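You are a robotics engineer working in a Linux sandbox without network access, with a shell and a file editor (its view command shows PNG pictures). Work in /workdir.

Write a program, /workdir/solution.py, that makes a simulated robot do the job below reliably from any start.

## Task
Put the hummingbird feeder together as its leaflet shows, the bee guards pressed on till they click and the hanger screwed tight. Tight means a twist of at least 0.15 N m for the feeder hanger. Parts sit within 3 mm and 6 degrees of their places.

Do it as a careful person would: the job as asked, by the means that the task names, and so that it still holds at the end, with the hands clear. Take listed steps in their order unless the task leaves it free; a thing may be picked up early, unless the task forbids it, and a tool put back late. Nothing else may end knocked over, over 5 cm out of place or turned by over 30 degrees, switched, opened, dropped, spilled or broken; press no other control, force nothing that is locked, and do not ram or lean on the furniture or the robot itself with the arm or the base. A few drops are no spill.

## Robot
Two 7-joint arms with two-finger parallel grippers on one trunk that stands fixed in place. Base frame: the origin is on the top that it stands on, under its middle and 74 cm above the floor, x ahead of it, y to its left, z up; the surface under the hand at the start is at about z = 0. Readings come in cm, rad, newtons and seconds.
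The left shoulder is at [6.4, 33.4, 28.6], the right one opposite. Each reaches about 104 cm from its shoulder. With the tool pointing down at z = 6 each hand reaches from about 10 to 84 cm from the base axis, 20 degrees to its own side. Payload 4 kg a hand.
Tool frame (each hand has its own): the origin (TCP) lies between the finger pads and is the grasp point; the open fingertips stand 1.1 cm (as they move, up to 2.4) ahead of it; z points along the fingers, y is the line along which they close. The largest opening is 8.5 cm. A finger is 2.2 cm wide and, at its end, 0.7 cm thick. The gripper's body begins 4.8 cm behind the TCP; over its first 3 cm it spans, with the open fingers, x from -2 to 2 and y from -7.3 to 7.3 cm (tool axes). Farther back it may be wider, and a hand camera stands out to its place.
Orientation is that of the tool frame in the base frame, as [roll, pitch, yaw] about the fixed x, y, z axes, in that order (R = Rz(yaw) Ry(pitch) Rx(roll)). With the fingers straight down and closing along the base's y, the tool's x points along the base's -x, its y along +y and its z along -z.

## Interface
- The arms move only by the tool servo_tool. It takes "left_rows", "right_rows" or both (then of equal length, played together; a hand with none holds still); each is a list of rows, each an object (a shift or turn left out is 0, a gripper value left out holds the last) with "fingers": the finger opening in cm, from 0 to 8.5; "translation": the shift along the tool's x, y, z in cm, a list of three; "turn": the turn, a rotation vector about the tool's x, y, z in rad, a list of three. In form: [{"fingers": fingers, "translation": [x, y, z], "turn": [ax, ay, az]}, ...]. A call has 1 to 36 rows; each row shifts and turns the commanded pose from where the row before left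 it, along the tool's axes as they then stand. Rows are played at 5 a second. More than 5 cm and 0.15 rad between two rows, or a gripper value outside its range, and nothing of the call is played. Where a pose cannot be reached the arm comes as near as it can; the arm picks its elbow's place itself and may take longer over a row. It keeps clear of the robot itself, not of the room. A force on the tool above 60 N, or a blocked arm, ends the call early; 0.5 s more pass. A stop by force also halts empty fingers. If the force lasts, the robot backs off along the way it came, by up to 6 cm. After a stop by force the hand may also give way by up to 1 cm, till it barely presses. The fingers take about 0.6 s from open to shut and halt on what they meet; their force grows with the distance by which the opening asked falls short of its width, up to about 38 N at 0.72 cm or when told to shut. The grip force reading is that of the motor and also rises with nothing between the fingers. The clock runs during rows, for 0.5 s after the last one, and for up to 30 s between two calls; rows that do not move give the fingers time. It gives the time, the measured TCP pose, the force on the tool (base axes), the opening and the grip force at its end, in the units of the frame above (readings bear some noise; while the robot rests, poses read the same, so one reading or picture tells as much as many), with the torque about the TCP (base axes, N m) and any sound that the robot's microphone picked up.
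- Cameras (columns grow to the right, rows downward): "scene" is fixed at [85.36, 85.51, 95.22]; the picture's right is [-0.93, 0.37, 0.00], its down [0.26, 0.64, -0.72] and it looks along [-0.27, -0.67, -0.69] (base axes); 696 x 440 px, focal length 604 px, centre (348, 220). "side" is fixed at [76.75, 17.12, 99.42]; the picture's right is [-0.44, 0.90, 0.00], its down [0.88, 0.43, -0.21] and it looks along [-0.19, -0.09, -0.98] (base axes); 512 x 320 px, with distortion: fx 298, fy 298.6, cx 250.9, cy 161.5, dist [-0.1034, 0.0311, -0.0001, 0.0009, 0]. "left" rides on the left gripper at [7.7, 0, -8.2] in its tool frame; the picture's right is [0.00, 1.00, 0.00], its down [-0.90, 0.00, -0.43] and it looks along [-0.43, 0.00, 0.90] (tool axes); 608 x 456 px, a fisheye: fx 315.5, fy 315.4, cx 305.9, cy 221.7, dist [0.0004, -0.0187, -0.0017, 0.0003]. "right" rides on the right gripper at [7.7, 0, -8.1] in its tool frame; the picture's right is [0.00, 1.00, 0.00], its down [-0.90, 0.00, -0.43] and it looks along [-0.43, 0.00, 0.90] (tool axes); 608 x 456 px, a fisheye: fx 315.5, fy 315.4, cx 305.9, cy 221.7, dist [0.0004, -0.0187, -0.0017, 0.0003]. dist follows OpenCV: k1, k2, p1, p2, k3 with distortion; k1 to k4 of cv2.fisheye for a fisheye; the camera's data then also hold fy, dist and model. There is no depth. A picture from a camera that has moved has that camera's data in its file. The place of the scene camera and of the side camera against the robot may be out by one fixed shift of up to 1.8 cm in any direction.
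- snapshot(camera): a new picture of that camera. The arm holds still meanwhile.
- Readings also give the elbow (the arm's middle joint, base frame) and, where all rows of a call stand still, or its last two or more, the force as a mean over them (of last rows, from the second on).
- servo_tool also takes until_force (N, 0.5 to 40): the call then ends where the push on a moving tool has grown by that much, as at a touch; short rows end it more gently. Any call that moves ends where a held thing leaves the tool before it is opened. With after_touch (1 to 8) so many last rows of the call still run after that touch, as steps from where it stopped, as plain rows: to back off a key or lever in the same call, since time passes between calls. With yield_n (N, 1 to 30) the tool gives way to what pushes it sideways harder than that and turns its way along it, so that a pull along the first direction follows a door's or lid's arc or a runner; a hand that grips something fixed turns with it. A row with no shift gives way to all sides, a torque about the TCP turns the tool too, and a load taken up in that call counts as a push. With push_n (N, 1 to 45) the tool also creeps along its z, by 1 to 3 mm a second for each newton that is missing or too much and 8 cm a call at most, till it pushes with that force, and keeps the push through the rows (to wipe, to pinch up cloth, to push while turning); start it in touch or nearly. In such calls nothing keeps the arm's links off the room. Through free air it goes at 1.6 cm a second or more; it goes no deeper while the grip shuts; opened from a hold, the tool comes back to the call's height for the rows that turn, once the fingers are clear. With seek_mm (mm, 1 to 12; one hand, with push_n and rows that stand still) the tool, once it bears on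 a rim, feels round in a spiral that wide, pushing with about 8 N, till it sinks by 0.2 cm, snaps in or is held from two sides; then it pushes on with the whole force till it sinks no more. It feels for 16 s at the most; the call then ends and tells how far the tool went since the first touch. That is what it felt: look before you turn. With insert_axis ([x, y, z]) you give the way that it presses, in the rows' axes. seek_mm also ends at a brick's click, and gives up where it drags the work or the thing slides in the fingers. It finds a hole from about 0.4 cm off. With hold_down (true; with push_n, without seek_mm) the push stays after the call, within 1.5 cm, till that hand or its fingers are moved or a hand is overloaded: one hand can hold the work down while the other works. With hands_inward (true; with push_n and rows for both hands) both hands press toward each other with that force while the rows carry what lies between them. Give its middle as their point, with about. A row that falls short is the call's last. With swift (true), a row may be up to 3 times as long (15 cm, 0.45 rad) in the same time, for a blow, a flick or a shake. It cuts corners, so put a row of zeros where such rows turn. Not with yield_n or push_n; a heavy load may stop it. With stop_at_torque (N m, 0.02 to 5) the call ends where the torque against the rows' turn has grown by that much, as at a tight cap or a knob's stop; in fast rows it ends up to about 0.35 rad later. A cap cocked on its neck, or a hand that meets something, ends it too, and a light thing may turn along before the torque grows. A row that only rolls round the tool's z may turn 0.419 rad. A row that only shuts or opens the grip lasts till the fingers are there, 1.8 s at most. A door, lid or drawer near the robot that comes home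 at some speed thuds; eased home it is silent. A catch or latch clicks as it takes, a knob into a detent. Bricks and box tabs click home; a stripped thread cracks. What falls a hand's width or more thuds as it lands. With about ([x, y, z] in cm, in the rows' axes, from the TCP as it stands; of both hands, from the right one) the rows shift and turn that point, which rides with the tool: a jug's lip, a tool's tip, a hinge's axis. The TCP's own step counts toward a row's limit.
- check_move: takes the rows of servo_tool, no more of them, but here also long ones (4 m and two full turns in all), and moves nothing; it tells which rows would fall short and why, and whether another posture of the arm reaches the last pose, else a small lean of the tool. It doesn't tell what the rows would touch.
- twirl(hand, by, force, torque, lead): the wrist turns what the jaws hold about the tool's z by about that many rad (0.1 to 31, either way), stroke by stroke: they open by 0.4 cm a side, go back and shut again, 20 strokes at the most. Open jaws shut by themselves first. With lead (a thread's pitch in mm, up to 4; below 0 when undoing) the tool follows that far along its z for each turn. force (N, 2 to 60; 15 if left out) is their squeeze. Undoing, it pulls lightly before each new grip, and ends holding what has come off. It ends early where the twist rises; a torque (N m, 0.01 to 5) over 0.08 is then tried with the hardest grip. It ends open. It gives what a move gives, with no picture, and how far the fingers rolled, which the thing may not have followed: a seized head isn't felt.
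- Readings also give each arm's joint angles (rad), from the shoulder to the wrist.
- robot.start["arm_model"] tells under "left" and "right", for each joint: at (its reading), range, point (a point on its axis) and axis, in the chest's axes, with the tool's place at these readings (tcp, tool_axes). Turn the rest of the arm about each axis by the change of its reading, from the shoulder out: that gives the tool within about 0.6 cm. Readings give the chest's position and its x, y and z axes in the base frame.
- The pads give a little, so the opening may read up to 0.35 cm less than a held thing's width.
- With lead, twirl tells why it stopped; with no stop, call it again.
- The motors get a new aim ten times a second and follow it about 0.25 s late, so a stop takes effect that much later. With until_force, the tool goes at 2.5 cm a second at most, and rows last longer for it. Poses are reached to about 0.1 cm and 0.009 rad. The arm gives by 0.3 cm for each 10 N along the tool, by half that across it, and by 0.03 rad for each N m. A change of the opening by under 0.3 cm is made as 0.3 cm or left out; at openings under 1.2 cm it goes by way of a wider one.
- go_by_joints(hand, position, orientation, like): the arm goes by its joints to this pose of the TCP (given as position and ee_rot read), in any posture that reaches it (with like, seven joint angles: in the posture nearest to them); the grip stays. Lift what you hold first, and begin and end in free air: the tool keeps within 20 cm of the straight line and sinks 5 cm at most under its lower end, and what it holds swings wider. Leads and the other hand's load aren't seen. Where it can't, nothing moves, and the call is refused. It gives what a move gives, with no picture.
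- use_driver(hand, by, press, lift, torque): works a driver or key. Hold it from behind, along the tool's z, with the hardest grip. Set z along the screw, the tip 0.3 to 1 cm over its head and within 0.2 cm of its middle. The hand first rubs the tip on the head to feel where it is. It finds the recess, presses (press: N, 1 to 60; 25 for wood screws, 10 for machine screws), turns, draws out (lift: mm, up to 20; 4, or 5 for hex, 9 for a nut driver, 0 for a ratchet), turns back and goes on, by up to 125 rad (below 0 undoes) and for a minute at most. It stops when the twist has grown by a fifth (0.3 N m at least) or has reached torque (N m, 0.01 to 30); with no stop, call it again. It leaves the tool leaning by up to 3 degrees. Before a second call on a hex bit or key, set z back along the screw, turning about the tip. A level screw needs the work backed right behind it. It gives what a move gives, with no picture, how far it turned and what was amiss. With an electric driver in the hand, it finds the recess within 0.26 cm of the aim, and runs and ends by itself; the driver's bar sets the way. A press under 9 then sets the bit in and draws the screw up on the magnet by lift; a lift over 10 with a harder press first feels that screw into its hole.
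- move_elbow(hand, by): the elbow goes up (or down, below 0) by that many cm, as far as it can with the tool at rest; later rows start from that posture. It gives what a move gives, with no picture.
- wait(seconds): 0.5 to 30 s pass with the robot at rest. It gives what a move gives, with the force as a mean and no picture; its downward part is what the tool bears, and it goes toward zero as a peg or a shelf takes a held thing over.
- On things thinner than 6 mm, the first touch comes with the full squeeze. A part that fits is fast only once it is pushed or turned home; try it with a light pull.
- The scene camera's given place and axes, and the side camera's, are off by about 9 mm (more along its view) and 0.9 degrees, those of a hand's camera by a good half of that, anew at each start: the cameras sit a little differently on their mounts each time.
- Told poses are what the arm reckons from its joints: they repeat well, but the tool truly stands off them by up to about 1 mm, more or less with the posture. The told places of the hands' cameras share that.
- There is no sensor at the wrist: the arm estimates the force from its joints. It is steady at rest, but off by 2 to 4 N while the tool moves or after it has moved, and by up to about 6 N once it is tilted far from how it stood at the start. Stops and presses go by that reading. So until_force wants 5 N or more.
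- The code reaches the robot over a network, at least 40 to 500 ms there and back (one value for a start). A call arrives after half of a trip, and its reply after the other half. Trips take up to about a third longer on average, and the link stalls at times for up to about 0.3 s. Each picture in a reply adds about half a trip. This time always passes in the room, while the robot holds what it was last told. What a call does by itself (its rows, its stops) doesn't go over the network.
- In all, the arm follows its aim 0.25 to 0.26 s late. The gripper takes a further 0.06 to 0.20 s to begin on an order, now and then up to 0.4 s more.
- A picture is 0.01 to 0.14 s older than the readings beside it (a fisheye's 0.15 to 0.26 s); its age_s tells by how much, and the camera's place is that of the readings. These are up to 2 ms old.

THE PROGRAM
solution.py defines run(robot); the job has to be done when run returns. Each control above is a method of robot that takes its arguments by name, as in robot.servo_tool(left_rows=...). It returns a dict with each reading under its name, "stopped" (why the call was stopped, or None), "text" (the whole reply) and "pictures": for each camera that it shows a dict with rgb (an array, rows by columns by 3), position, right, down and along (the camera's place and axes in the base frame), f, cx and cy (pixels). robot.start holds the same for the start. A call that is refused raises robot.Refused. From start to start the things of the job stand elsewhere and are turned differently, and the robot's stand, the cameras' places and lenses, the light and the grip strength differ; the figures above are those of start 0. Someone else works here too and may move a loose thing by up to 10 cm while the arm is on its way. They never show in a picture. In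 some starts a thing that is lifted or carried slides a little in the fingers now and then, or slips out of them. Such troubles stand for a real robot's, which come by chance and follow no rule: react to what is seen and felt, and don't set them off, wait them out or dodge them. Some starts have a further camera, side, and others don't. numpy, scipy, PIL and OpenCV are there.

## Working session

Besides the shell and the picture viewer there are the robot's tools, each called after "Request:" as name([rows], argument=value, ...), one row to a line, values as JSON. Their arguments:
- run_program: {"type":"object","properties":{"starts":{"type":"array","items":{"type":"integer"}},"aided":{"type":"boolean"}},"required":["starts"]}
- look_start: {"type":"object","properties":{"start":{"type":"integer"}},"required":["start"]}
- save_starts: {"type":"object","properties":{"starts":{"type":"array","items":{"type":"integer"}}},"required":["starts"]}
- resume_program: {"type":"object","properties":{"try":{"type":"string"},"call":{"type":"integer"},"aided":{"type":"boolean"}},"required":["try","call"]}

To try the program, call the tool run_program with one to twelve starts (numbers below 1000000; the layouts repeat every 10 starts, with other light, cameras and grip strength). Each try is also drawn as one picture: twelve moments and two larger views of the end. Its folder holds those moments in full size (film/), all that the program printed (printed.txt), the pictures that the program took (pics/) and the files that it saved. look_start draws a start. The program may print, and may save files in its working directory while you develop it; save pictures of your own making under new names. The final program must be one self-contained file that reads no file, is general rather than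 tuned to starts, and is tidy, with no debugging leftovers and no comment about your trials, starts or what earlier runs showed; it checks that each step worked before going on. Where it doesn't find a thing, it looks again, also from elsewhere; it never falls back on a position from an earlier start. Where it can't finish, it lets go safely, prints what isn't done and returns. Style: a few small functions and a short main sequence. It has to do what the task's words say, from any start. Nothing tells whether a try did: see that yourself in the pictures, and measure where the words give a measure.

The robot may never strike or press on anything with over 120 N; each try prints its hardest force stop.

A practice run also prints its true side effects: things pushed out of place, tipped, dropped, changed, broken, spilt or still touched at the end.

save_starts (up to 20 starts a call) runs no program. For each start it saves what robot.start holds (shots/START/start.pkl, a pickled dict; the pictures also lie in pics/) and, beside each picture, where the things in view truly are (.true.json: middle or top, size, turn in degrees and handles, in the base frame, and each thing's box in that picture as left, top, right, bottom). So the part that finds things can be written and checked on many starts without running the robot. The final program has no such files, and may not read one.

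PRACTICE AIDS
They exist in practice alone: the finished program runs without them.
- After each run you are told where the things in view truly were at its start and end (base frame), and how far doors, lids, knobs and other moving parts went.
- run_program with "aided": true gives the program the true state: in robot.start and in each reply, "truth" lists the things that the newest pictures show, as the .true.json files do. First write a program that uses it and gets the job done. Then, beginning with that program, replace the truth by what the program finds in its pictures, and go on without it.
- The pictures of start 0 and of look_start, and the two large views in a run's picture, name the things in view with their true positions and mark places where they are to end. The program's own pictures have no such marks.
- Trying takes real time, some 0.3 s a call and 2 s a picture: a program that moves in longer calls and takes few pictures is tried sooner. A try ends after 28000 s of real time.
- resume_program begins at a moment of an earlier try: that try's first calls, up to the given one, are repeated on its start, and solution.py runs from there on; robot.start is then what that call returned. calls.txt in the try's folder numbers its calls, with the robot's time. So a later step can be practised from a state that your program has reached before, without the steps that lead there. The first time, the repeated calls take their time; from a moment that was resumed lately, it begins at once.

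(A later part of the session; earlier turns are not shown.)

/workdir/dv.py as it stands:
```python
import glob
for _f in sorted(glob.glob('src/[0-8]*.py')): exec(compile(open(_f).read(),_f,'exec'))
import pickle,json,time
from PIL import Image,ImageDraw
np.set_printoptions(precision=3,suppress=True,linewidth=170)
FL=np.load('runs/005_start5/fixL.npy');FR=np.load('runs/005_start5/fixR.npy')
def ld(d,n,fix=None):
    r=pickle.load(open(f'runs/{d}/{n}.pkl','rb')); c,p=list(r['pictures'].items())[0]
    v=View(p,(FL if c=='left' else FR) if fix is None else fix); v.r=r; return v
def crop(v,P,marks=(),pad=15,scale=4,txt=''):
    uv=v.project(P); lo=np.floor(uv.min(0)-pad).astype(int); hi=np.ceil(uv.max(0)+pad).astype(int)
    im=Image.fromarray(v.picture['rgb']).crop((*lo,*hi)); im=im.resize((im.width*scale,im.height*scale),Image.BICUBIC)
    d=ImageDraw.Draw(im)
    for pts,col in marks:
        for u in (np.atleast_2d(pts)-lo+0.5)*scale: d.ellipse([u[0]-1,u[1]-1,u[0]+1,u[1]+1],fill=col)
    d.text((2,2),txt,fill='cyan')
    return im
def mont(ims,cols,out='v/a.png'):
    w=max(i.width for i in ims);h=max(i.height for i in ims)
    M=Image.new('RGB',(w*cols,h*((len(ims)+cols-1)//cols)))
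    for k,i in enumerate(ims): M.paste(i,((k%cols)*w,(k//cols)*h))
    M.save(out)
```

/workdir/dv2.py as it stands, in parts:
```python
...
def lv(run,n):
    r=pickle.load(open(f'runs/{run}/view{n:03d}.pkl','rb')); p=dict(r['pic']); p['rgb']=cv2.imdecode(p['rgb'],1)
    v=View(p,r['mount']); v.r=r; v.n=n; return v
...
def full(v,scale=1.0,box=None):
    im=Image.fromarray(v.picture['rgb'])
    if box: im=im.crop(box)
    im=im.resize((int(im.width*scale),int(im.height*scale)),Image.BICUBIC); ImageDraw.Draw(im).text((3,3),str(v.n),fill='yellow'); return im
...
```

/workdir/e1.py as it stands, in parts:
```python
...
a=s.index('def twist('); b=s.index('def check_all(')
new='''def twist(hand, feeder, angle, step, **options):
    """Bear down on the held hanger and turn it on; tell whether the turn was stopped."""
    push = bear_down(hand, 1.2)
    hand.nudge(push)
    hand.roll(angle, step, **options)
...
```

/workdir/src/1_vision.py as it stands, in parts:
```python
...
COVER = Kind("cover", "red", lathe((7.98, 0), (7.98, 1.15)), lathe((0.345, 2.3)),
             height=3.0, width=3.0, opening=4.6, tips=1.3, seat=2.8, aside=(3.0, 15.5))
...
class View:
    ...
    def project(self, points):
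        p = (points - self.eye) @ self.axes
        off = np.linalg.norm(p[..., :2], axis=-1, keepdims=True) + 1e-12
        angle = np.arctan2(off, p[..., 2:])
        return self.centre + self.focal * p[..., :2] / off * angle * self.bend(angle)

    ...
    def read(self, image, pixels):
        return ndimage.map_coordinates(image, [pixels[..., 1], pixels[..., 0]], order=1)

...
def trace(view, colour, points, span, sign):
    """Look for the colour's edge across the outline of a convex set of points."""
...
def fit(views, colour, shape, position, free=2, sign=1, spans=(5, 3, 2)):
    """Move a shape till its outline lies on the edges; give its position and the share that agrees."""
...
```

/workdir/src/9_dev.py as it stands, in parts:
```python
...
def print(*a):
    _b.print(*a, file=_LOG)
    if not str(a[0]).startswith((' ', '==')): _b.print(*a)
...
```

Request:
run_program(starts=[19,22,24,25,26,27,28,29], aided=true)

```text
start 19: the program ran to its end; ended at 1401 s after 974 calls; force stops 0; side effects: none; picture: runs/020_start19/film.png
truly, at the start (base frame, cm): nectar basin middle [49.8, -5.3, 3.4], turned 98.0 degrees; feeder cover middle [53.3, -27.8, 1.5], turned 104.0 degrees; feeder flower middle [56.3, 11.2, 0.5], turned 81.0 degrees; feeder flower middle [64.8, 6.0, 0.5], turned 99.0 degrees; feeder flower middle [49.3, 9.7, 0.5], turned 129.0 degrees; feeder flower middle [47.6, 17.5, 0.5], turned 150.0 degrees; ant moat middle [50.9, 29.4, 0.9], turned 114.0 degrees; bee guard middle [43.0, 7.3, 0.8], turned 112.0 degrees; bee guard middle [42.9, 19.5, 0.8], turned 89.0 degrees; bee guard middle [36.5, 8.5, 0.8], turned 121.0 degrees; bee guard middle [37.6, 20.2, 0.8], turned 85.0 degrees; feeder hanger middle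 [29.0, 24.6, 5.3], turned 74.0 degrees; feeder leaflet middle [20.5, -3.6, 13.3], turned 82.0 degrees
truly, at the end (base frame, cm): nectar basin middle [49.8, -5.3, 3.4], turned 98.0 degrees; feeder cover middle [49.7, -5.3, 4.3], turned 106.0 degrees; feeder flower middle [52.3, -0.8, 4.5], turned 107.0 degrees; feeder flower middle [54.3, -7.9, 4.5], turned 104.0 degrees; feeder flower middle [47.2, -9.8, 4.5], turned 108.0 degrees; feeder flower middle [45.2, -2.8, 4.5], turned 178.0 degrees; ant moat middle [50.8, 29.8, 0.9], turned 110.0 degrees; bee guard middle [54.3, -7.8, 5.5], turned 112.0 degrees; bee guard middle [52.2, -0.7, 5.5], turned 90.0 degrees; bee guard middle [47.2, -9.8, 5.5], turned 121.0 degrees; bee guard middle [45.2, -2.8, 5.5], turned 82.0 degrees; feeder hanger middle [29.0, 24.6, 5.3], turned 74.0 degrees; pulp cup middle [32.0, -56.2, 3.5], turned 90.0 degrees; juice cup middle [34.5, -66.8, 3.5], turned 90.0 degrees; juicer auger middle [15.5, -55.8, 3.5], turned 90.0 degrees; feeder leaflet middle [20.5, -3.6, 13.3], turned 82.0 degrees
put_all: the feeder is not where it was
put_all: the feeder is not where it was
put_all: the feeder is not where it was
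put_all: the feeder is not where it was
put_all: the feeder is not where it was
put_all: the feeder is not where it was
put_all: the feeder is not where it was
put_all: the feeder is not where it was
put_all: the feeder is not where it was
put_all: the feeder is not where it was
put_all: the feeder is not where it was
put_all: the feeder is not where it was
put_all: the feeder is not where it was
put_all: the feeder is not where it was
Not done: ant moat on the stud; hanger on the stud; hanger screwed tight; last check

start 22: the program ran to its end; ended at 907 s after 605 calls; force stops 0; side effects: none; picture: runs/020_start22/film.png
truly, at the start (base frame, cm): nectar basin middle [45.4, -2.8, 3.4], turned 98.0 degrees; feeder cover middle [43.0, -29.5, 1.5], turned 79.0 degrees; feeder flower middle [61.0, 1.0, 0.5], turned 63.0 degrees; feeder flower middle [58.5, 12.7, 0.5], turned 137.0 degrees; feeder flower middle [50.7, 10.9, 0.5], turned 113.0 degrees; feeder flower middle [47.3, 17.8, 0.5], turned 154.0 degrees; ant moat middle [59.1, 26.4, 0.9], turned 81.0 degrees; bee guard middle [44.9, 8.5, 0.8], turned 119.0 degrees; bee guard middle [41.0, 16.0, 0.8], turned 112.0 degrees; bee guard middle [37.7, 12.2, 0.8], turned 95.0 degrees; bee guard middle [35.2, 20.0, 0.8], turned 109.0 degrees; feeder hanger middle [42.8, 30.3, 5.3], turned 112.0 degrees; pulp cup middle [32.0, -56.2, 3.5], turned 90.0 degrees; feeder leaflet middle [22.3, 6.5, 13.3], turned 90.0 degrees; juice cup middle [34.5, -66.8, 3.5], turned 90.0 degrees
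truly, at the end (base frame, cm): nectar basin middle [45.4, -2.8, 3.4], turned 84.0 degrees; feeder cover middle [45.5, -2.7, 4.3], turned 64.0 degrees; feeder flower middle [43.7, 2.2, 4.5], turned 66.0 degrees; feeder flower middle [40.5, -4.5, 4.5], turned 137.0 degrees; feeder flower middle [47.2, -7.7, 4.5], turned 62.0 degrees; feeder flower middle [50.4, -1.0, 4.5], turned 137.0 degrees; ant moat middle [45.5, -2.8, 6.0], turned 66.0 degrees; bee guard middle [43.7, 2.2, 5.5], turned 105.0 degrees; bee guard middle [40.5, -4.5, 5.5], turned 97.0 degrees; bee guard middle [47.2, -7.7, 5.5], turned 83.0 degrees; bee guard middle [50.4, -1.0, 5.5], turned 95.0 degrees; feeder hanger middle [45.4, -2.8, 10.9], turned 86.0 degrees; feeder leaflet middle [22.3, 6.5, 13.3], turned 90.0 degrees; pulp cup middle [32.0, -56.2, 3.5], turned 90.0 degrees; juice cup middle [34.5, -66.8, 3.5], turned 90.0 degrees; juicer auger middle [15.5, -55.8, 3.5], turned 90.0 degrees
put_all: the flower is not where it was
The feeder is put together.

start 24: the program ran to its end; ended at 1148 s after 742 calls; force stops 0; side effects: hb moat on the floor; picture: runs/020_start24/film.png
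truly, at the start (base frame, cm): nectar basin middle [45.6, -4.7, 3.4], turned 98.0 degrees; feeder cover middle [47.5, -29.9, 1.5], turned 62.0 degrees; feeder flower middle [59.5, 7.7, 0.5], turned 115.0 degrees; feeder flower middle [59.1, 14.5, 0.5], turned 116.0 degrees; feeder flower middle [50.2, 8.6, 0.5], turned 130.0 degrees; feeder flower middle [48.6, 15.9, 0.5], turned 126.0 degrees; ant moat middle [55.4, 27.4, 0.9], turned 122.0 degrees; bee guard middle [42.8, 6.5, 0.8], turned 78.0 degrees; bee guard middle [39.7, 12.6, 0.8], turned 109.0 degrees; bee guard middle [31.7, 9.8, 0.8], turned 117.0 degrees; bee guard middle [36.0, 9.9, 0.8], turned 75.0 degrees; feeder hanger middle [32.6, 21.3, 5.3], turned 90.0 degrees; feeder leaflet middle [17.3, 4.8, 13.3], turned 86.0 degrees
truly, at the end (base frame, cm): 
put_all: the ant moat does not sit in its place
put_all: no ant moat is in sight
put_all: no ant moat is in sight
put_all: no ant moat is in sight
put_all: no ant moat is in sight
put_all: no ant moat is in sight
put_all: the left hand does not reach there
put_all: no ant moat is in sight
put_all: no ant moat is in sight
put_all: no ant moat is in sight
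put_all: no ant moat is in sight
put_all: no ant moat is in sight
Not done: ant moat on the stud; hanger on the stud; hanger screwed tight; last check

start 25: the program ran to its end; ended at 1188 s after 840 calls; force stops 0; side effects: none; picture: runs/020_start25/film.png
truly, at the start (base frame, cm): nectar basin middle [47.9, -4.2, 3.4], turned 61.0 degrees; feeder cover middle [45.6, -31.2, 1.5], turned 119.0 degrees; feeder flower middle [56.2, 10.0, 0.5], turned 83.0 degrees; feeder flower middle [58.6, 21.5, 0.5], turned 112.0 degrees; feeder flower middle [46.2, 10.8, 0.5], turned 128.0 degrees; feeder flower middle [46.0, 17.9, 0.5], turned 127.0 degrees; ant moat middle [48.5, 26.0, 0.9], turned 113.0 degrees; bee guard middle [40.1, 9.7, 0.8], turned 105.0 degrees; bee guard middle [37.8, 21.5, 0.8], turned 109.0 degrees; bee guard middle [33.5, 5.6, 0.8], turned 68.0 degrees; bee guard middle [32.4, 11.5, 0.8], turned 106.0 degrees; feeder hanger middle [40.8, 30.6, 5.3], turned 74.0 degrees; feeder leaflet middle [17.7, -0.8, 13.3], turned 96.0 degrees
truly, at the end (base frame, cm): nectar basin middle [47.7, -4.0, 3.4], turned 62.0 degrees; feeder cover middle [47.7, -3.9, 4.3], turned 121.0 degrees; feeder flower middle [49.0, 1.2, 4.5], turned 121.0 degrees; feeder flower middle [52.8, -5.1, 4.5], turned 166.0 degrees; feeder flower middle [42.7, -2.6, 4.5], turned 120.0 degrees; feeder flower middle [46.5, -8.9, 4.5], turned 120.0 degrees; ant moat middle [48.5, 26.0, 0.9], turned 113.0 degrees; bee guard middle [52.8, -5.1, 5.8], turned 105.0 degrees; bee guard middle [46.5, -8.9, 5.5], turned 105.0 degrees; bee guard middle [49.0, 1.2, 5.5], turned 70.0 degrees; bee guard middle [42.7, -2.6, 5.5], turned 110.0 degrees; feeder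 hanger middle [40.8, 30.6, 5.3], turned 74.0 degrees; pulp cup middle [32.0, -56.2, 3.5], turned 90.0 degrees; juice cup middle [34.5, -66.8, 3.5], turned 90.0 degrees; feeder leaflet middle [17.7, -0.8, 13.3], turned 96.0 degrees; juicer auger middle [15.5, -55.8, 3.5], turned 90.0 degrees
put_all: the left hand was stopped: stopped in row 5 (left hand): the held thing left the tool; the commanded pose is now the measured one
put_all: the bee guard is not where it was
put_all: the left hand was stopped: stopped in row 9 (right hand): the arm was blocked (hand on the other arm); the commanded pose is now the measured one
put_all: the bee guard is not where it was
press_guard: a bee guard did not click
press_guard: a bee guard did not click
press_guard: a bee guard did not click
press_guard: a bee guard did not click
press_guard: a bee guard did not click
press_guard: a bee guard did not click
press_guard: a bee guard did not click
press_guard: a bee guard did not click
press_guard: a bee guard did not click
press_guard: a bee guard did not click
press_guard: a bee guard did not click
press_guard: a bee guard did not click
Not done: bee guard 4 pressed home; ant moat on the stud; hanger on the stud; hanger screwed tight; last check

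start 26: the program ran to its end; ended at 890 s after 582 calls; force stops 0; side effects: none; picture: runs/020_start26/film.png
truly, at the start (base frame, cm): nectar basin middle [45.7, -3.2, 3.4], turned 90.0 degrees; feeder cover middle [50.3, -31.0, 1.5], turned 124.0 degrees; feeder flower middle [64.8, 1.3, 0.5], turned 115.0 degrees; feeder flower middle [63.5, 18.2, 0.5], turned 111.0 degrees; feeder flower middle [56.0, 11.6, 0.5], turned 131.0 degrees; feeder flower middle [54.5, 20.5, 0.5], turned 141.0 degrees; ant moat middle [47.9, 28.4, 0.9], turned 81.0 degrees; bee guard middle [34.3, 3.7, 0.8], turned 66.0 degrees; bee guard middle [43.2, 19.2, 0.8], turned 118.0 degrees; bee guard middle [35.9, 10.4, 0.8], turned 82.0 degrees; bee guard middle [47.2, 11.4, 0.8], turned 58.0 degrees; feeder hanger middle [40.8, 25.7, 5.3], turned 77.0 degrees; feeder leaflet middle [16.2, 3.8, 13.3], turned 88.0 degrees
truly, at the end (base frame, cm): nectar basin middle [46.1, -2.9, 3.4], turned 78.0 degrees; feeder cover middle [46.1, -2.9, 4.3], turned 112.0 degrees; feeder flower middle [50.9, -4.9, 4.5], turned 112.0 degrees; feeder flower middle [41.4, -0.9, 4.5], turned 113.0 degrees; feeder flower middle [44.2, -7.7, 4.5], turned 116.0 degrees; feeder flower middle [48.2, 1.9, 4.5], turned 115.0 degrees; ant moat middle [46.1, -3.0, 6.0], turned 68.0 degrees; bee guard middle [50.9, -4.9, 5.5], turned 53.0 degrees; bee guard middle [41.3, -0.9, 5.5], turned 105.0 degrees; bee guard middle [44.1, -7.7, 5.5], turned 69.0 degrees; bee guard middle [48.2, 1.9, 5.5], turned 46.0 degrees; feeder hanger middle [46.1, -2.9, 10.9], turned 49.0 degrees; feeder leaflet middle [16.2, 3.8, 13.3], turned 88.0 degrees; pulp cup middle [32.0, -56.2, 3.5],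 turned 90.0 degrees; juice cup middle [34.5, -66.8, 3.5], turned 90.0 degrees; juicer auger middle [15.5, -55.8, 3.5], turned 90.0 degrees
The feeder is put together.

start 27: the program ran to its end; ended at 783 s after 596 calls; force stops 0; side effects: none; picture: runs/020_start27/film.png
truly, at the start (base frame, cm): nectar basin middle [45.5, -5.8, 3.4], turned 68.0 degrees; feeder cover middle [53.4, -28.8, 1.5], turned 87.0 degrees; feeder flower middle [65.9, 5.0, 0.5], turned 104.0 degrees; feeder flower middle [59.1, 17.9, 0.5], turned 122.0 degrees; feeder flower middle [57.4, 9.6, 0.5], turned 155.0 degrees; feeder flower middle [46.9, 14.5, 0.5], turned 127.0 degrees; ant moat middle [50.0, 31.0, 0.9], turned 80.0 degrees; bee guard middle [41.0, 9.5, 0.8], turned 94.0 degrees; bee guard middle [48.1, 6.6, 0.8], turned 88.0 degrees; bee guard middle [36.6, 9.9, 0.8], turned 88.0 degrees; bee guard middle [40.6, 17.3, 0.8], turned 93.0 degrees; feeder hanger middle [39.5, 21.9, 5.3], turned 78.0 degrees; feeder leaflet middle [20.1, 0.2, 13.3], turned 91.0 degrees
truly, at the end (base frame, cm): nectar basin middle [45.3, -5.6, 3.4], turned 57.0 degrees; feeder cover middle [45.2, -5.6, 4.3], turned 75.0 degrees; feeder flower middle [40.7, -8.1, 4.5], turned 73.0 degrees; feeder flower middle [47.8, -10.1, 4.5], turned 146.0 degrees; feeder flower middle [42.7, -1.0, 4.5], turned 149.0 degrees; feeder flower middle [49.8, -3.0, 4.5], turned 149.0 degrees; ant moat middle [45.3, -5.6, 6.0], turned 67.0 degrees; bee guard middle [40.7, -8.1, 5.5], turned 83.0 degrees; bee guard middle [42.6, -1.0, 5.5], turned 77.0 degrees; bee guard middle [47.8, -10.1, 5.5], turned 77.0 degrees; bee guard middle [49.7, -3.0, 5.5], turned 83.0 degrees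; feeder hanger middle [45.3, -5.6, 10.9], turned 52.0 degrees; feeder leaflet middle [20.1, 0.2, 13.3], turned 91.0 degrees; pulp cup middle [32.0, -56.2, 3.5], turned 90.0 degrees; juice cup middle [34.5, -66.8, 3.5], turned 90.0 degrees; juicer auger middle [15.5, -55.8, 3.5], turned 90.0 degrees
The feeder is put together.

start 28: the program ran to its end; ended at 1114 s after 841 calls; force stops 0; side effects: none; picture: runs/020_start28/film.png
truly, at the start (base frame, cm): nectar basin middle [47.8, -5.4, 3.4], turned 122.0 degrees; feeder cover middle [44.8, -29.9, 1.5], turned 106.0 degrees; feeder flower middle [55.8, 10.5, 0.5], turned 89.0 degrees; feeder flower middle [54.4, 17.9, 0.5], turned 115.0 degrees; feeder flower middle [47.8, 10.9, 0.5], turned 123.0 degrees; feeder flower middle [46.9, 19.5, 0.5], turned 132.0 degrees; ant moat middle [63.3, 16.2, 0.9], turned 66.0 degrees; bee guard middle [42.3, 13.1, 0.8], turned 115.0 degrees; bee guard middle [33.3, 14.3, 0.8], turned 64.0 degrees; bee guard middle [34.0, -1.1, 0.8], turned 97.0 degrees; bee guard middle [31.3, 20.0, 0.8], turned 66.0 degrees; feeder hanger middle [41.4, 26.8, 5.3], turned 123.0 degrees; feeder leaflet middle [19.6, -6.2, 13.3], turned 93.0 degrees
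truly, at the end (base frame, cm): nectar basin middle [47.1, -5.6, 3.4], turned 111.0 degrees; feeder cover middle [47.0, -5.6, 4.3], turned 95.0 degrees; feeder flower middle [43.0, -2.3, 4.5], turned 94.0 degrees; feeder flower middle [50.9, -8.9, 4.5], turned 93.0 degrees; feeder flower middle [43.6, -9.5, 4.5], turned 97.0 degrees; feeder flower middle [50.4, -1.7, 4.5], turned 96.0 degrees; ant moat middle [47.1, -5.6, 6.0], turned 59.0 degrees; bee guard middle [43.0, -2.3, 5.5], turned 103.0 degrees; bee guard middle [51.0, -8.9, 5.5], turned 54.0 degrees; bee guard middle [43.7, -9.6, 5.5], turned 87.0 degrees; bee guard middle [50.3, -1.6, 5.5], turned 55.0 degrees; feeder hanger middle [47.1, -5.6, 10.9], turned 101.0 degrees; feeder leaflet middle [19.6, -6.2, 13.3], turned 93.0 degrees; pulp cup middle [32.0, -56.2, 3.5], turned 90.0 degrees; juice cup middle [34.5, -66.8, 3.5], turned 90.0 degrees; juicer auger middle [15.5, -55.8, 3.5], turned 90.0 degrees
put_all: the feeder is not where it was
put_all: the feeder is not where it was
put_all: the feeder is not where it was
put_all: the feeder is not where it was
put_all: the feeder is not where it was
put_all: the feeder is not where it was
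The feeder is put together.

start 29: the program ran to its end; ended at 1176 s after 835 calls; force stops 0; side effects: none; picture: runs/020_start29/film.png
truly, at the start (base frame, cm): nectar basin middle [49.8, -5.3, 3.4], turned 98.0 degrees; feeder cover middle [53.3, -27.8, 1.5], turned 104.0 degrees; feeder flower middle [56.3, 11.2, 0.5], turned 81.0 degrees; feeder flower middle [64.8, 6.0, 0.5], turned 99.0 degrees; feeder flower middle [49.3, 9.7, 0.5], turned 129.0 degrees; feeder flower middle [47.6, 17.5, 0.5], turned 150.0 degrees; ant moat middle [50.9, 29.4, 0.9], turned 114.0 degrees; bee guard middle [43.0, 7.3, 0.8], turned 112.0 degrees; bee guard middle [42.9, 19.5, 0.8], turned 89.0 degrees; bee guard middle [36.5, 8.5, 0.8], turned 121.0 degrees; bee guard middle [37.6, 20.2, 0.8], turned 85.0 degrees; feeder hanger middle [29.0, 24.6, 5.3], turned 74.0 degrees; feeder leaflet middle [20.5, -3.6, 13.3], turned 82.0 degrees
truly, at the end (base frame, cm): nectar basin middle [49.9, -5.1, 3.4], turned 91.0 degrees; feeder cover middle [49.9, -5.0, 4.3], turned 99.0 degrees; feeder flower middle [52.9, -0.9, 4.5], turned 98.0 degrees; feeder flower middle [54.1, -8.1, 4.5], turned 96.0 degrees; feeder flower middle [45.7, -2.0, 4.5], turned 99.0 degrees; feeder flower middle [46.9, -9.2, 4.5], turned 174.0 degrees; ant moat middle [49.8, -5.1, 6.0], turned 107.0 degrees; bee guard middle [45.7, -2.0, 5.5], turned 107.0 degrees; bee guard middle [52.9, -0.8, 5.5], turned 83.0 degrees; bee guard middle [46.9, -9.3, 5.5], turned 108.0 degrees; bee guard middle [54.1, -8.1, 5.5], turned 76.0 degrees; feeder hanger middle [49.9, -5.1, 10.9], turned 58.0 degrees; feeder leaflet middle [20.5, -3.6, 13.3], turned 82.0 degrees; pulp cup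 middle [32.0, -56.2, 3.5], turned 90.0 degrees; juice cup middle [34.5, -66.8, 3.5], turned 90.0 degrees; juicer auger middle [15.5, -55.8, 3.5], turned 90.0 degrees
put_all: the feeder is not where it was
put_all: the ant moat is not where it was
put_all: the ant moat is not where it was
put_all: the feeder is not where it was
put_all: the feeder is not where it was
put_all: the ant moat is not where it was
put_all: the hanger has shifted in the fingers
The feeder is put together.
```

```bash
cd /workdir; awk '/put_all \[F ant moat\]/,0' runs/020_start24/log.txt | cut -c1-190 | head -40; echo; awk '/put_all \[F ant moat\]/,0' runs/020_start19/log.txt | cut -c1-190 | head -24
```

```text
== 746.9 put_all [F ant moat]
  . inspect [L F] -> v100 [45.58 -4.28  2.8 ] spoke -25.0 share 0.99 TRUE [45.7, -4.3] z2.8 yaw 65.0 tilt 0
  . seated v100 ant moat False score 0.00 off 0.91 
  . agree [[v101 v102 v103] flower 0.00] -> [] 
  . agree [[v101 v102 v103] bee guard 0.00] -> [] 
  . agree [[v101 v102 v103] ant moat 0.00] -> [[55.44 27.62 -0.  ]] 
  . agree [[v101 v102 v103] hanger 0.00] -> [[32.41 21.51 -0.  ]] 
  . measure [v104 ant moat [55.29 27.46 -0.  ]] -> [[55.33 27.44 -0.  ] 0.00] share 0.86 TRUE [55.4, 27.4] z0.0 yaw 122.0 tilt 0
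  . best_grip [ant moat [55.33 27.44 -0.  ] 0.00 [arr arr]] -> [0.00 0.00] 
  . measure [v105 ant moat [55.33 27.44 -0.  ]] -> [[55.33 27.41 -0.  ] 0.00] share 0.54 TRUE [55.4, 27.4] z0.0 yaw 122.0 tilt 0
  . measure [v106 ant moat [55.33 27.41 -0.  ]] -> [[55.26 27.49 -0.  ] 0.00] share 0.50 TRUE [55.3, 27.5] z0.0 yaw 122.0 tilt 0
  . check_hold [L v106 0.35] -> None off [-0.01 -0.06  2.65] turn 0.00 w 4.8
  . measure [v107 ant moat [40.59 -4.25  7.96]] -> [[40.58 -4.25  7.96] 0.00] share 0.46 TRUE [40.7, -4.3] z8.0 yaw 122.0 tilt 0
  . check_hold [L v107 0.20] -> None off [-0.03 -0.06  2.65] turn 0.00 w 4.8
  . stud_top [v107 [45.63 -4.33  2.8 ]] -> [45.66 -4.38  6.8 ] share 0.86 TRUE [45.7, -4.4] z0.0 yaw 98.0 tilt 0
  . lower [L [45.66 -4.38  6.8 ]] -> True [45.73 -4.4   5.2 ]
    > 806.5 l [45.73 -4.41 12.64] F [ 0.  -1.  -0.6] T [ 0.11  0.01 -0.02] w 5.96  thud, thud
    > 807.6 l [45.74 -4.45 14.13] F [ 0.4 -1.8 -1.3] T [ 0.12 -0.03  0.06] w 6.0  thud
  . agree [[v109 v110 v111] cover 2.80] -> [[ 47.52 -14.46   2.8 ]] 
  . inspect [L F] -> v112 [ 47.42 -14.43   2.8 ] spoke -1.2 share 0.96
  . seated v112 ant moat False score 0.00 off 0.91 
put_all: the ant moat does not sit in its place
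  . after let_go v113 []
  . inspect [L F] -> v114 [ 47.47 -14.42   2.8 ] spoke -1.2 share 0.96
  . seated v114 ant moat False score 0.00 off 0.91 
  . agree [[v115 v116 v117] flower 0.00] -> [] 
  . agree [[v115 v116 v117] bee guard 0.00] -> [] 
  . agree [[v115 v116 v117] ant moat 0.00] -> [] 
  . agree [[v115 v116 v117] hanger 0.00] -> [[32.31 21.47 -0.  ]] 
put_all: no ant moat is in sight
  . after let_go v118 []
  . inspect [L F] -> v119 [ 47.44 -14.43   2.8 ] spoke -1.0 share 0.96
  . seated v119 ant moat False score 0.00 off 0.91 
  . agree [[v120 v121 v122] flower 0.00] -> [] 
  . agree [[v120 v121 v122] bee guard 0.00] -> [] 
  . agree [[v120 v121 v122] ant moat 0.00] -> [] 
  . agree [[v120 v121 v122] hanger 0.00] -> [[32.24 21.47 -0.  ]] 
put_all: no ant moat is in sight
  . after let_go v123 []
  . inspect [L F] -> v124 [ 47.43 -14.44   2.8 ] spoke -1.0 share 0.96

== 697.6 put_all [F ant moat]
  . inspect [L F] -> v114 [49.75 -5.26  2.8 ] spoke 15.2 share 0.68 TRUE [49.7, -5.3] z2.8 yaw 106.0 tilt 0
  . seated v114 ant moat False score 0.00 off 0.90 
  . agree [[v115 v116 v117] flower 0.00] -> [] 
  . agree [[v115 v116 v117] bee guard 0.00] -> [] 
  . agree [[v115 v116 v117] ant moat 0.00] -> [[51.27 29.49  0.  ]] 
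  . agree [[v115 v116 v117] hanger 0.00] -> [[29.29 24.69 -0.  ]] 
  . measure [v118 ant moat [51.04 29.42  0.  ]] -> [[51.02 29.44  0.  ] 0.00] share 0.86 TRUE [50.9, 29.4] z0.0 yaw 114.0 tilt 0
  . best_grip [ant moat [51.02 29.44  0.  ] 0.00 [arr arr]] -> [0.00 0.00] 
  . measure [v119 ant moat [51.02 29.44  0.  ]] -> [[51.06 29.48  0.  ] 0.00] share 0.97 TRUE [50.9, 29.4] z0.0 yaw 114.0 tilt 0
  . measure [v120 ant moat [51.05 29.48  0.  ]] -> [[51.08 29.49  0.  ] 0.00] share 0.78 TRUE [51.0, 29.4] z0.0 yaw 114.0 tilt 0
  . check_hold [L v120 0.35] -> None off [ 0.01 -0.01  2.64] turn 0.00 w 4.77
  . measure [v121 ant moat [44.76 -5.19  8.02]] -> [[44.78 -5.15  8.02] 0.00] share 0.76 TRUE [44.6, -5.2] z8.0 yaw 114.0 tilt 0
  . check_hold [L v121 0.20] -> None off [ 0.03 -0.05  2.64] turn 0.00 w 4.77
put_all: the feeder is not where it was
  . after let_go v122 []
  . inspect [L F] -> v123 [49.76 -5.25  2.8 ] spoke 15.5 share 0.74 TRUE [49.7, -5.3] z2.8 yaw 106.0 tilt 0
  . seated v123 ant moat False score 0.00 off 0.90 
  . agree [[v124 v125 v126] flower 0.00] -> [] 
  . agree [[v124 v125 v126] bee guard 0.00] -> [] 
  . agree [[v124 v125 v126] ant moat 0.00] -> [[51.32 29.42 -0.  ]] 
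  . agree [[v124 v125 v126] hanger 0.00] -> [[29.33 24.72 -0.  ]] 
  . measure [v127 ant moat [51.09 29.35 -0.  ]] -> [[51.05 29.41 -0.  ] 0.00] share 0.86 TRUE [51.0, 29.4] z0.0 yaw 114.0 tilt 0
  . best_grip [ant moat [51.05 29.41 -0.  ] 0.00 [arr arr]] -> [0.00 0.00] 
```

```bash
cd /workdir; grep -n -B14 -A12 "held thing left" runs/020_start25/log.txt | cut -c1-200 | head -70; grep -n -B8 -A8 "other arm" runs/020_start25/log.txt | cut -c1-200 | head -40
```

```text
79-  . inspect [L F] -> v50 [47.88 -4.12  2.8 ] spoke 28.8 share 0.96 TRUE [48.0, -4.0] z2.8 yaw 119.0 tilt 0
80-  . seated v50 flower True score 0.85 off 0.11  TRUE [49.5, 1.0] z4.0 yaw 119.0 tilt 0
81-  . seated v50 flower True score 0.80 off 0.00  TRUE [43.0, -2.6] z4.0 yaw 118.0 tilt 0
82-  . seated v50 flower True score 0.83 off 0.09  TRUE [46.6, -9.0] z4.0 yaw 118.0 tilt 0
83-  . seated v50 flower False score 0.00 off 0.52 
84-  . agree [[v51 v52 v53] flower 0.00] -> [[58.57 21.56 -0.  ]] 
85-  . agree [[v51 v52 v53] bee guard 0.00] -> [[32.16 11.36  0.  ] [33.29  5.48  0.  ] [39.89  9.65  0.  ] [37.67 21.44 -0.  ]] 
86-  . agree [[v51 v52 v53] ant moat 0.00] -> [[48.41 25.91  0.  ]] 
87-  . agree [[v51 v52 v53] hanger 0.00] -> [[40.58 30.71 -0.  ]] 
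88-  . measure [v54 flower [58.42 21.41 -0.  ]] -> [[58.49 21.45 -0.  ] 0.38] share 1.00 TRUE [58.6, 21.5] z0.0 yaw 112.0 tilt 0
89-  . best_grip [flower [58.49 21.45 -0.  ] 0.38 [arr arr arr arr arr arr arr]] -> [0.06 0.00] 
90-  . measure [v55 flower [58.49 21.45 -0.  ]] -> [[58.48 21.41 -0.  ] 0.39] share 1.00 TRUE [58.6, 21.5] z0.0 yaw 112.0 tilt 0
91-  . measure [v56 flower [58.48 21.41 -0.  ]] -> [[58.46 21.32 -0.  ] 0.38] share 1.00 TRUE [58.6, 21.5] z0.0 yaw 112.0 tilt 0
92-  . check_hold [L v56 0.35] -> None off [-0.02  0.08  2.56] turn 0.32 w 3.4
93:    > 358.7 l [54.47  9.65 14.61] F [-2.  -0.3  0. ] T [-0.02 -0.22 -0.14] w 0.23 stopped in row 5 (left hand): the held thing left the tool; the commanded pose is now the measured one thud
94:put_all: the left hand was stopped: stopped in row 5 (left hand): the held thing left the tool; the commanded pose is now the measured one
95-  . after let_go v57 []
96-  . inspect [L F] -> v58 [47.86 -4.12  2.8 ] spoke 28.8 share 0.97
97-  . seated v58 flower True score 0.85 off 0.11 
98-  . seated v58 flower True score 0.79 off 0.09 
99-  . seated v58 flower True score 0.83 off 0.09 
100-  . seated v58 flower False score 0.00 off 0.56 
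101-  . agree [[v59 v60 v61] flower 0.00] -> [[65.31 14.43 -0.  ]] 
102-  . agree [[v59 v60 v61] bee guard 0.00] -> [[32.18 11.32 -0.  ] [39.87  9.67  0.  ] [33.27  5.4   0.  ] [37.61 21.51  0.  ] [ 32.12 -49.33   0.  ]] 
103-  . agree [[v59 v60 v61] ant moat 0.00] -> [[48.33 25.96  0.  ]] 
104-  . agree [[v59 v60 v61] hanger 0.00] -> [[40.66 30.73  0.  ]] 
105-  . measure [v62 flower [65.31 14.36 -0.  ]] -> [[65.23 14.36 -0.  ] -0.34] share 1.00
106-  . best_grip [flower [65.23 14.36 -0.  ] -0.34 [arr arr arr arr arr arr arr arr]] -> [-0.03 0.00] 
217-  . seated v102 bee guard True score 0.97 off 0.00  TRUE [49.5, 0.8] z4.9 yaw 68.0 tilt 0
218-  . seated v102 bee guard True score 0.99 off 0.00  TRUE [43.0, -2.8] z4.9 yaw 108.0 tilt 0
219-  . seated v102 bee guard True score 0.98 off 0.08  TRUE [46.6, -9.2] z4.9 yaw 103.0 tilt 0
220-  . seated v102 bee guard False score 0.00 off 0.84 
221-  . agree [[v103 v104 v105] flower 0.00] -> [] 
222-  . agree [[v103 v104 v105] bee guard 0.00] -> [[39.86  9.69  0.  ] [ 31.85 -49.6    0.  ]] 
223-  . agree [[v103 v104 v105] ant moat 0.00] -> [[48.33 25.94  0.  ]] 
224-  . agree [[v103 v104 v105] hanger 0.00] -> [[40.61 30.72 -0.  ]] 
225:    > 689.9 l [ 38.72 -38.3   21.85] F [-4.  10.7 -3.7] T [-1.69 -0.85  0.37] w 2.6 stopped in row 9 (right hand): the arm was blocked (hand on the other arm); the commanded pose is now the meas 
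226:put_all: the left hand was stopped: stopped in row 9 (right hand): the arm was blocked (hand on the other arm); the commanded pose is now the measured one
227-  . after let_go v106 [('flower', [53.0, -5.6, 4.5], 180)]
228-  . inspect [L F] -> v107 [47.86 -4.27  2.8 ] spoke 29.2 share 0.99 TRUE [48.0, -4.2] z2.8 yaw 119.0 tilt 0
229-  . seated v107 bee guard True score 0.97 off 0.08  TRUE [49.5, 0.8] z4.9 yaw 68.0 tilt 0
230-  . seated v107 bee guard True score 0.99 off 0.00  TRUE [43.0, -2.8] z4.9 yaw 108.0 tilt 0
231-  . seated v107 bee guard True score 0.98 off 0.08  TRUE [46.6, -9.2] z4.9 yaw 103.0 tilt 0
232-  . seated v107 bee guard False score 0.00 off 0.84 
233-  . agree [[v108 v109 v110] flower 0.00] -> [] 
234-  . agree [[v108 v109 v110] bee guard 0.00] -> [[39.97  9.65  0.  ]] 
```

```bash
cd /workdir; cat dv2.py; python3 dv2.py 020_start19 2 1 121 114; cp v/a.png v/b.png; python3 dv2.py 020_start25 4 3 54:250,130,370,250 55:240,200,380,340 62:250,130,370,250 63:240,200,380,340
```

```text
exec(open('dv.py').read())
import os
def lv(run,n):
    r=pickle.load(open(f'runs/{run}/view{n:03d}.pkl','rb')); p=dict(r['pic']); p['rgb']=cv2.imdecode(p['rgb'],1)
    v=View(p,r['mount']); v.r=r; v.n=n; return v
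def tr(v,name): return [t for t in v.r['truth'] if name in t['name']]
def full(v,scale=1.0,box=None):
    im=Image.fromarray(v.picture['rgb'])
    if box: im=im.crop(box)
    im=im.resize((int(im.width*scale),int(im.height*scale)),Image.BICUBIC); ImageDraw.Draw(im).text((3,3),str(v.n),fill='yellow'); return im
if __name__=='__main__' and len(__import__('sys').argv)>3 and __import__('sys').argv[0].endswith('dv2.py'):
    import sys
    # dv2.py run cols scale n[:x0,y0,x1,y1] ...
    mont([full(lv(sys.argv[1],int(a.split(':')[0])),float(sys.argv[3]),tuple(map(int,a.split(':')[1].split(','))) if ':' in a else None) for a in sys.argv[4:]],int(sys.argv[2]))
```

View /workdir/v/b.png

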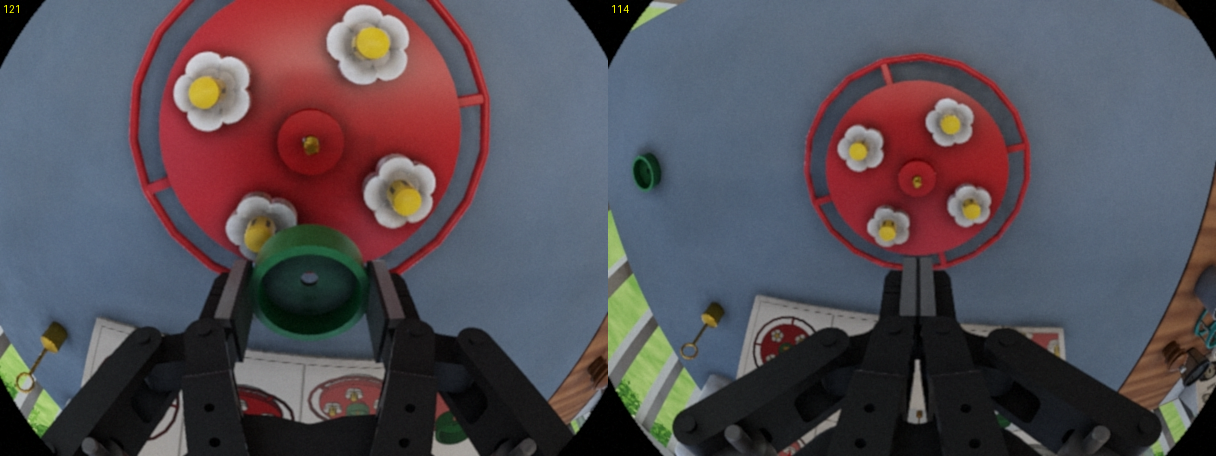

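View /workdir/v/a.png

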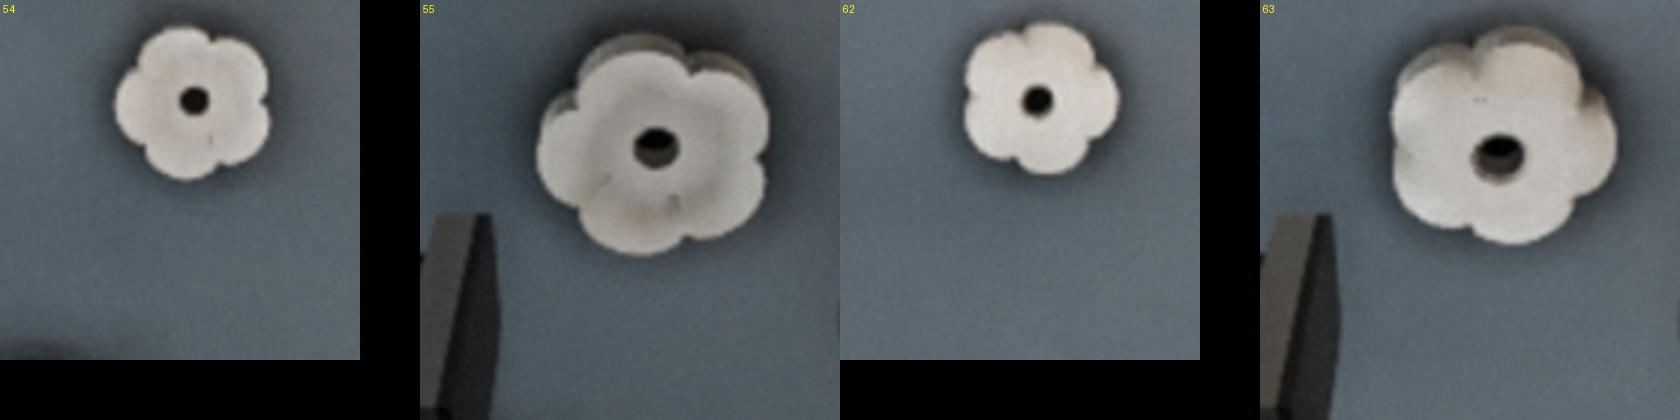

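```bash
cd /workdir; cat dv.py | head -30; cat > t40.py <<'EOF'
exec(open('dv2.py').read().split("if __name__")[0])
v=lv('020_start19',121); p=np.array([49.75,-5.26,2.8])
im=full(v,2); d=ImageDraw.Draw(im)
for span,col in ((12,'cyan'),(3,'yellow')):
    rim,n,e=trace(v,'red',COVER.shape+p,span,1); print(span,len(rim),((v.project(rim)-e)*n).sum(1).round(1))
    for q in e*2: d.ellipse([q[0]-2,q[1]-2,q[0]+2,q[1]+2],outline=col)
for q in v.project(COVER.shape+p)*2: d.point(tuple(q),'white')
im.crop((200,0,1050,620)).save('v/a.png')
print(fit([v],'red',COVER.shape,p,spans=(12,5,3)))
EOF
python3 t40.py
```

```text
import glob
for _f in sorted(glob.glob('src/[0-8]*.py')): exec(compile(open(_f).read(),_f,'exec'))
import pickle,json,time
from PIL import Image,ImageDraw
np.set_printoptions(precision=3,suppress=True,linewidth=170)
FL=np.load('runs/005_start5/fixL.npy');FR=np.load('runs/005_start5/fixR.npy')
def ld(d,n,fix=None):
    r=pickle.load(open(f'runs/{d}/{n}.pkl','rb')); c,p=list(r['pictures'].items())[0]
    v=View(p,(FL if c=='left' else FR) if fix is None else fix); v.r=r; return v
def crop(v,P,marks=(),pad=15,scale=4,txt=''):
    uv=v.project(P); lo=np.floor(uv.min(0)-pad).astype(int); hi=np.ceil(uv.max(0)+pad).astype(int)
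    im=Image.fromarray(v.picture['rgb']).crop((*lo,*hi)); im=im.resize((im.width*scale,im.height*scale),Image.BICUBIC)
    d=ImageDraw.Draw(im)
    for pts,col in marks:
        for u in (np.atleast_2d(pts)-lo+0.5)*scale: d.ellipse([u[0]-1,u[1]-1,u[0]+1,u[1]+1],fill=col)
    d.text((2,2),txt,fill='cyan')
    return im
def mont(ims,cols,out='v/a.png'):
    w=max(i.width for i in ims);h=max(i.height for i in ims)
    M=Image.new('RGB',(w*cols,h*((len(ims)+cols-1)//cols)))
    for k,i in enumerate(ims): M.paste(i,((k%cols)*w,(k//cols)*h))
    M.save(out)
12 55 [  9.5   3.6  -3.6   9.3  10.7   1.2   0.9   1.3   0.8   1.1   1.1   1.1   1.2   1.4   1.5   1.3   2.    1.4   1.7   1.9   5.7   4.9   1.6   2.2   1.9   1.9   2.8  -0.6
   0.8  10.6   4.1   2.8   2.4   2.7   2.7   2.5   2.7   2.6   2.4   2.6   2.4   2.2   2.7   2.3  11.    2.1   2.1   2.    2.4   1.7   2.3 -10.4  -1.4   5.6  10.9]
3 44 [ 1.   1.2  0.9  1.2  0.9  1.3  0.9  1.1  1.1  1.1  1.2  1.4  1.5  1.3  1.9  1.4  1.6  2.   1.6  1.6  2.   2.2  1.9  1.8 -0.6  2.7  2.4  2.6  2.6  2.7  2.4  2.6  2.4
  2.2  2.3  2.4  2.1  2.1  2.   2.4  1.7  2.3  1.6 -1.4]
(array([49.823, -5.157,  2.8  ]), np.float64(0.3333333333333333))
```

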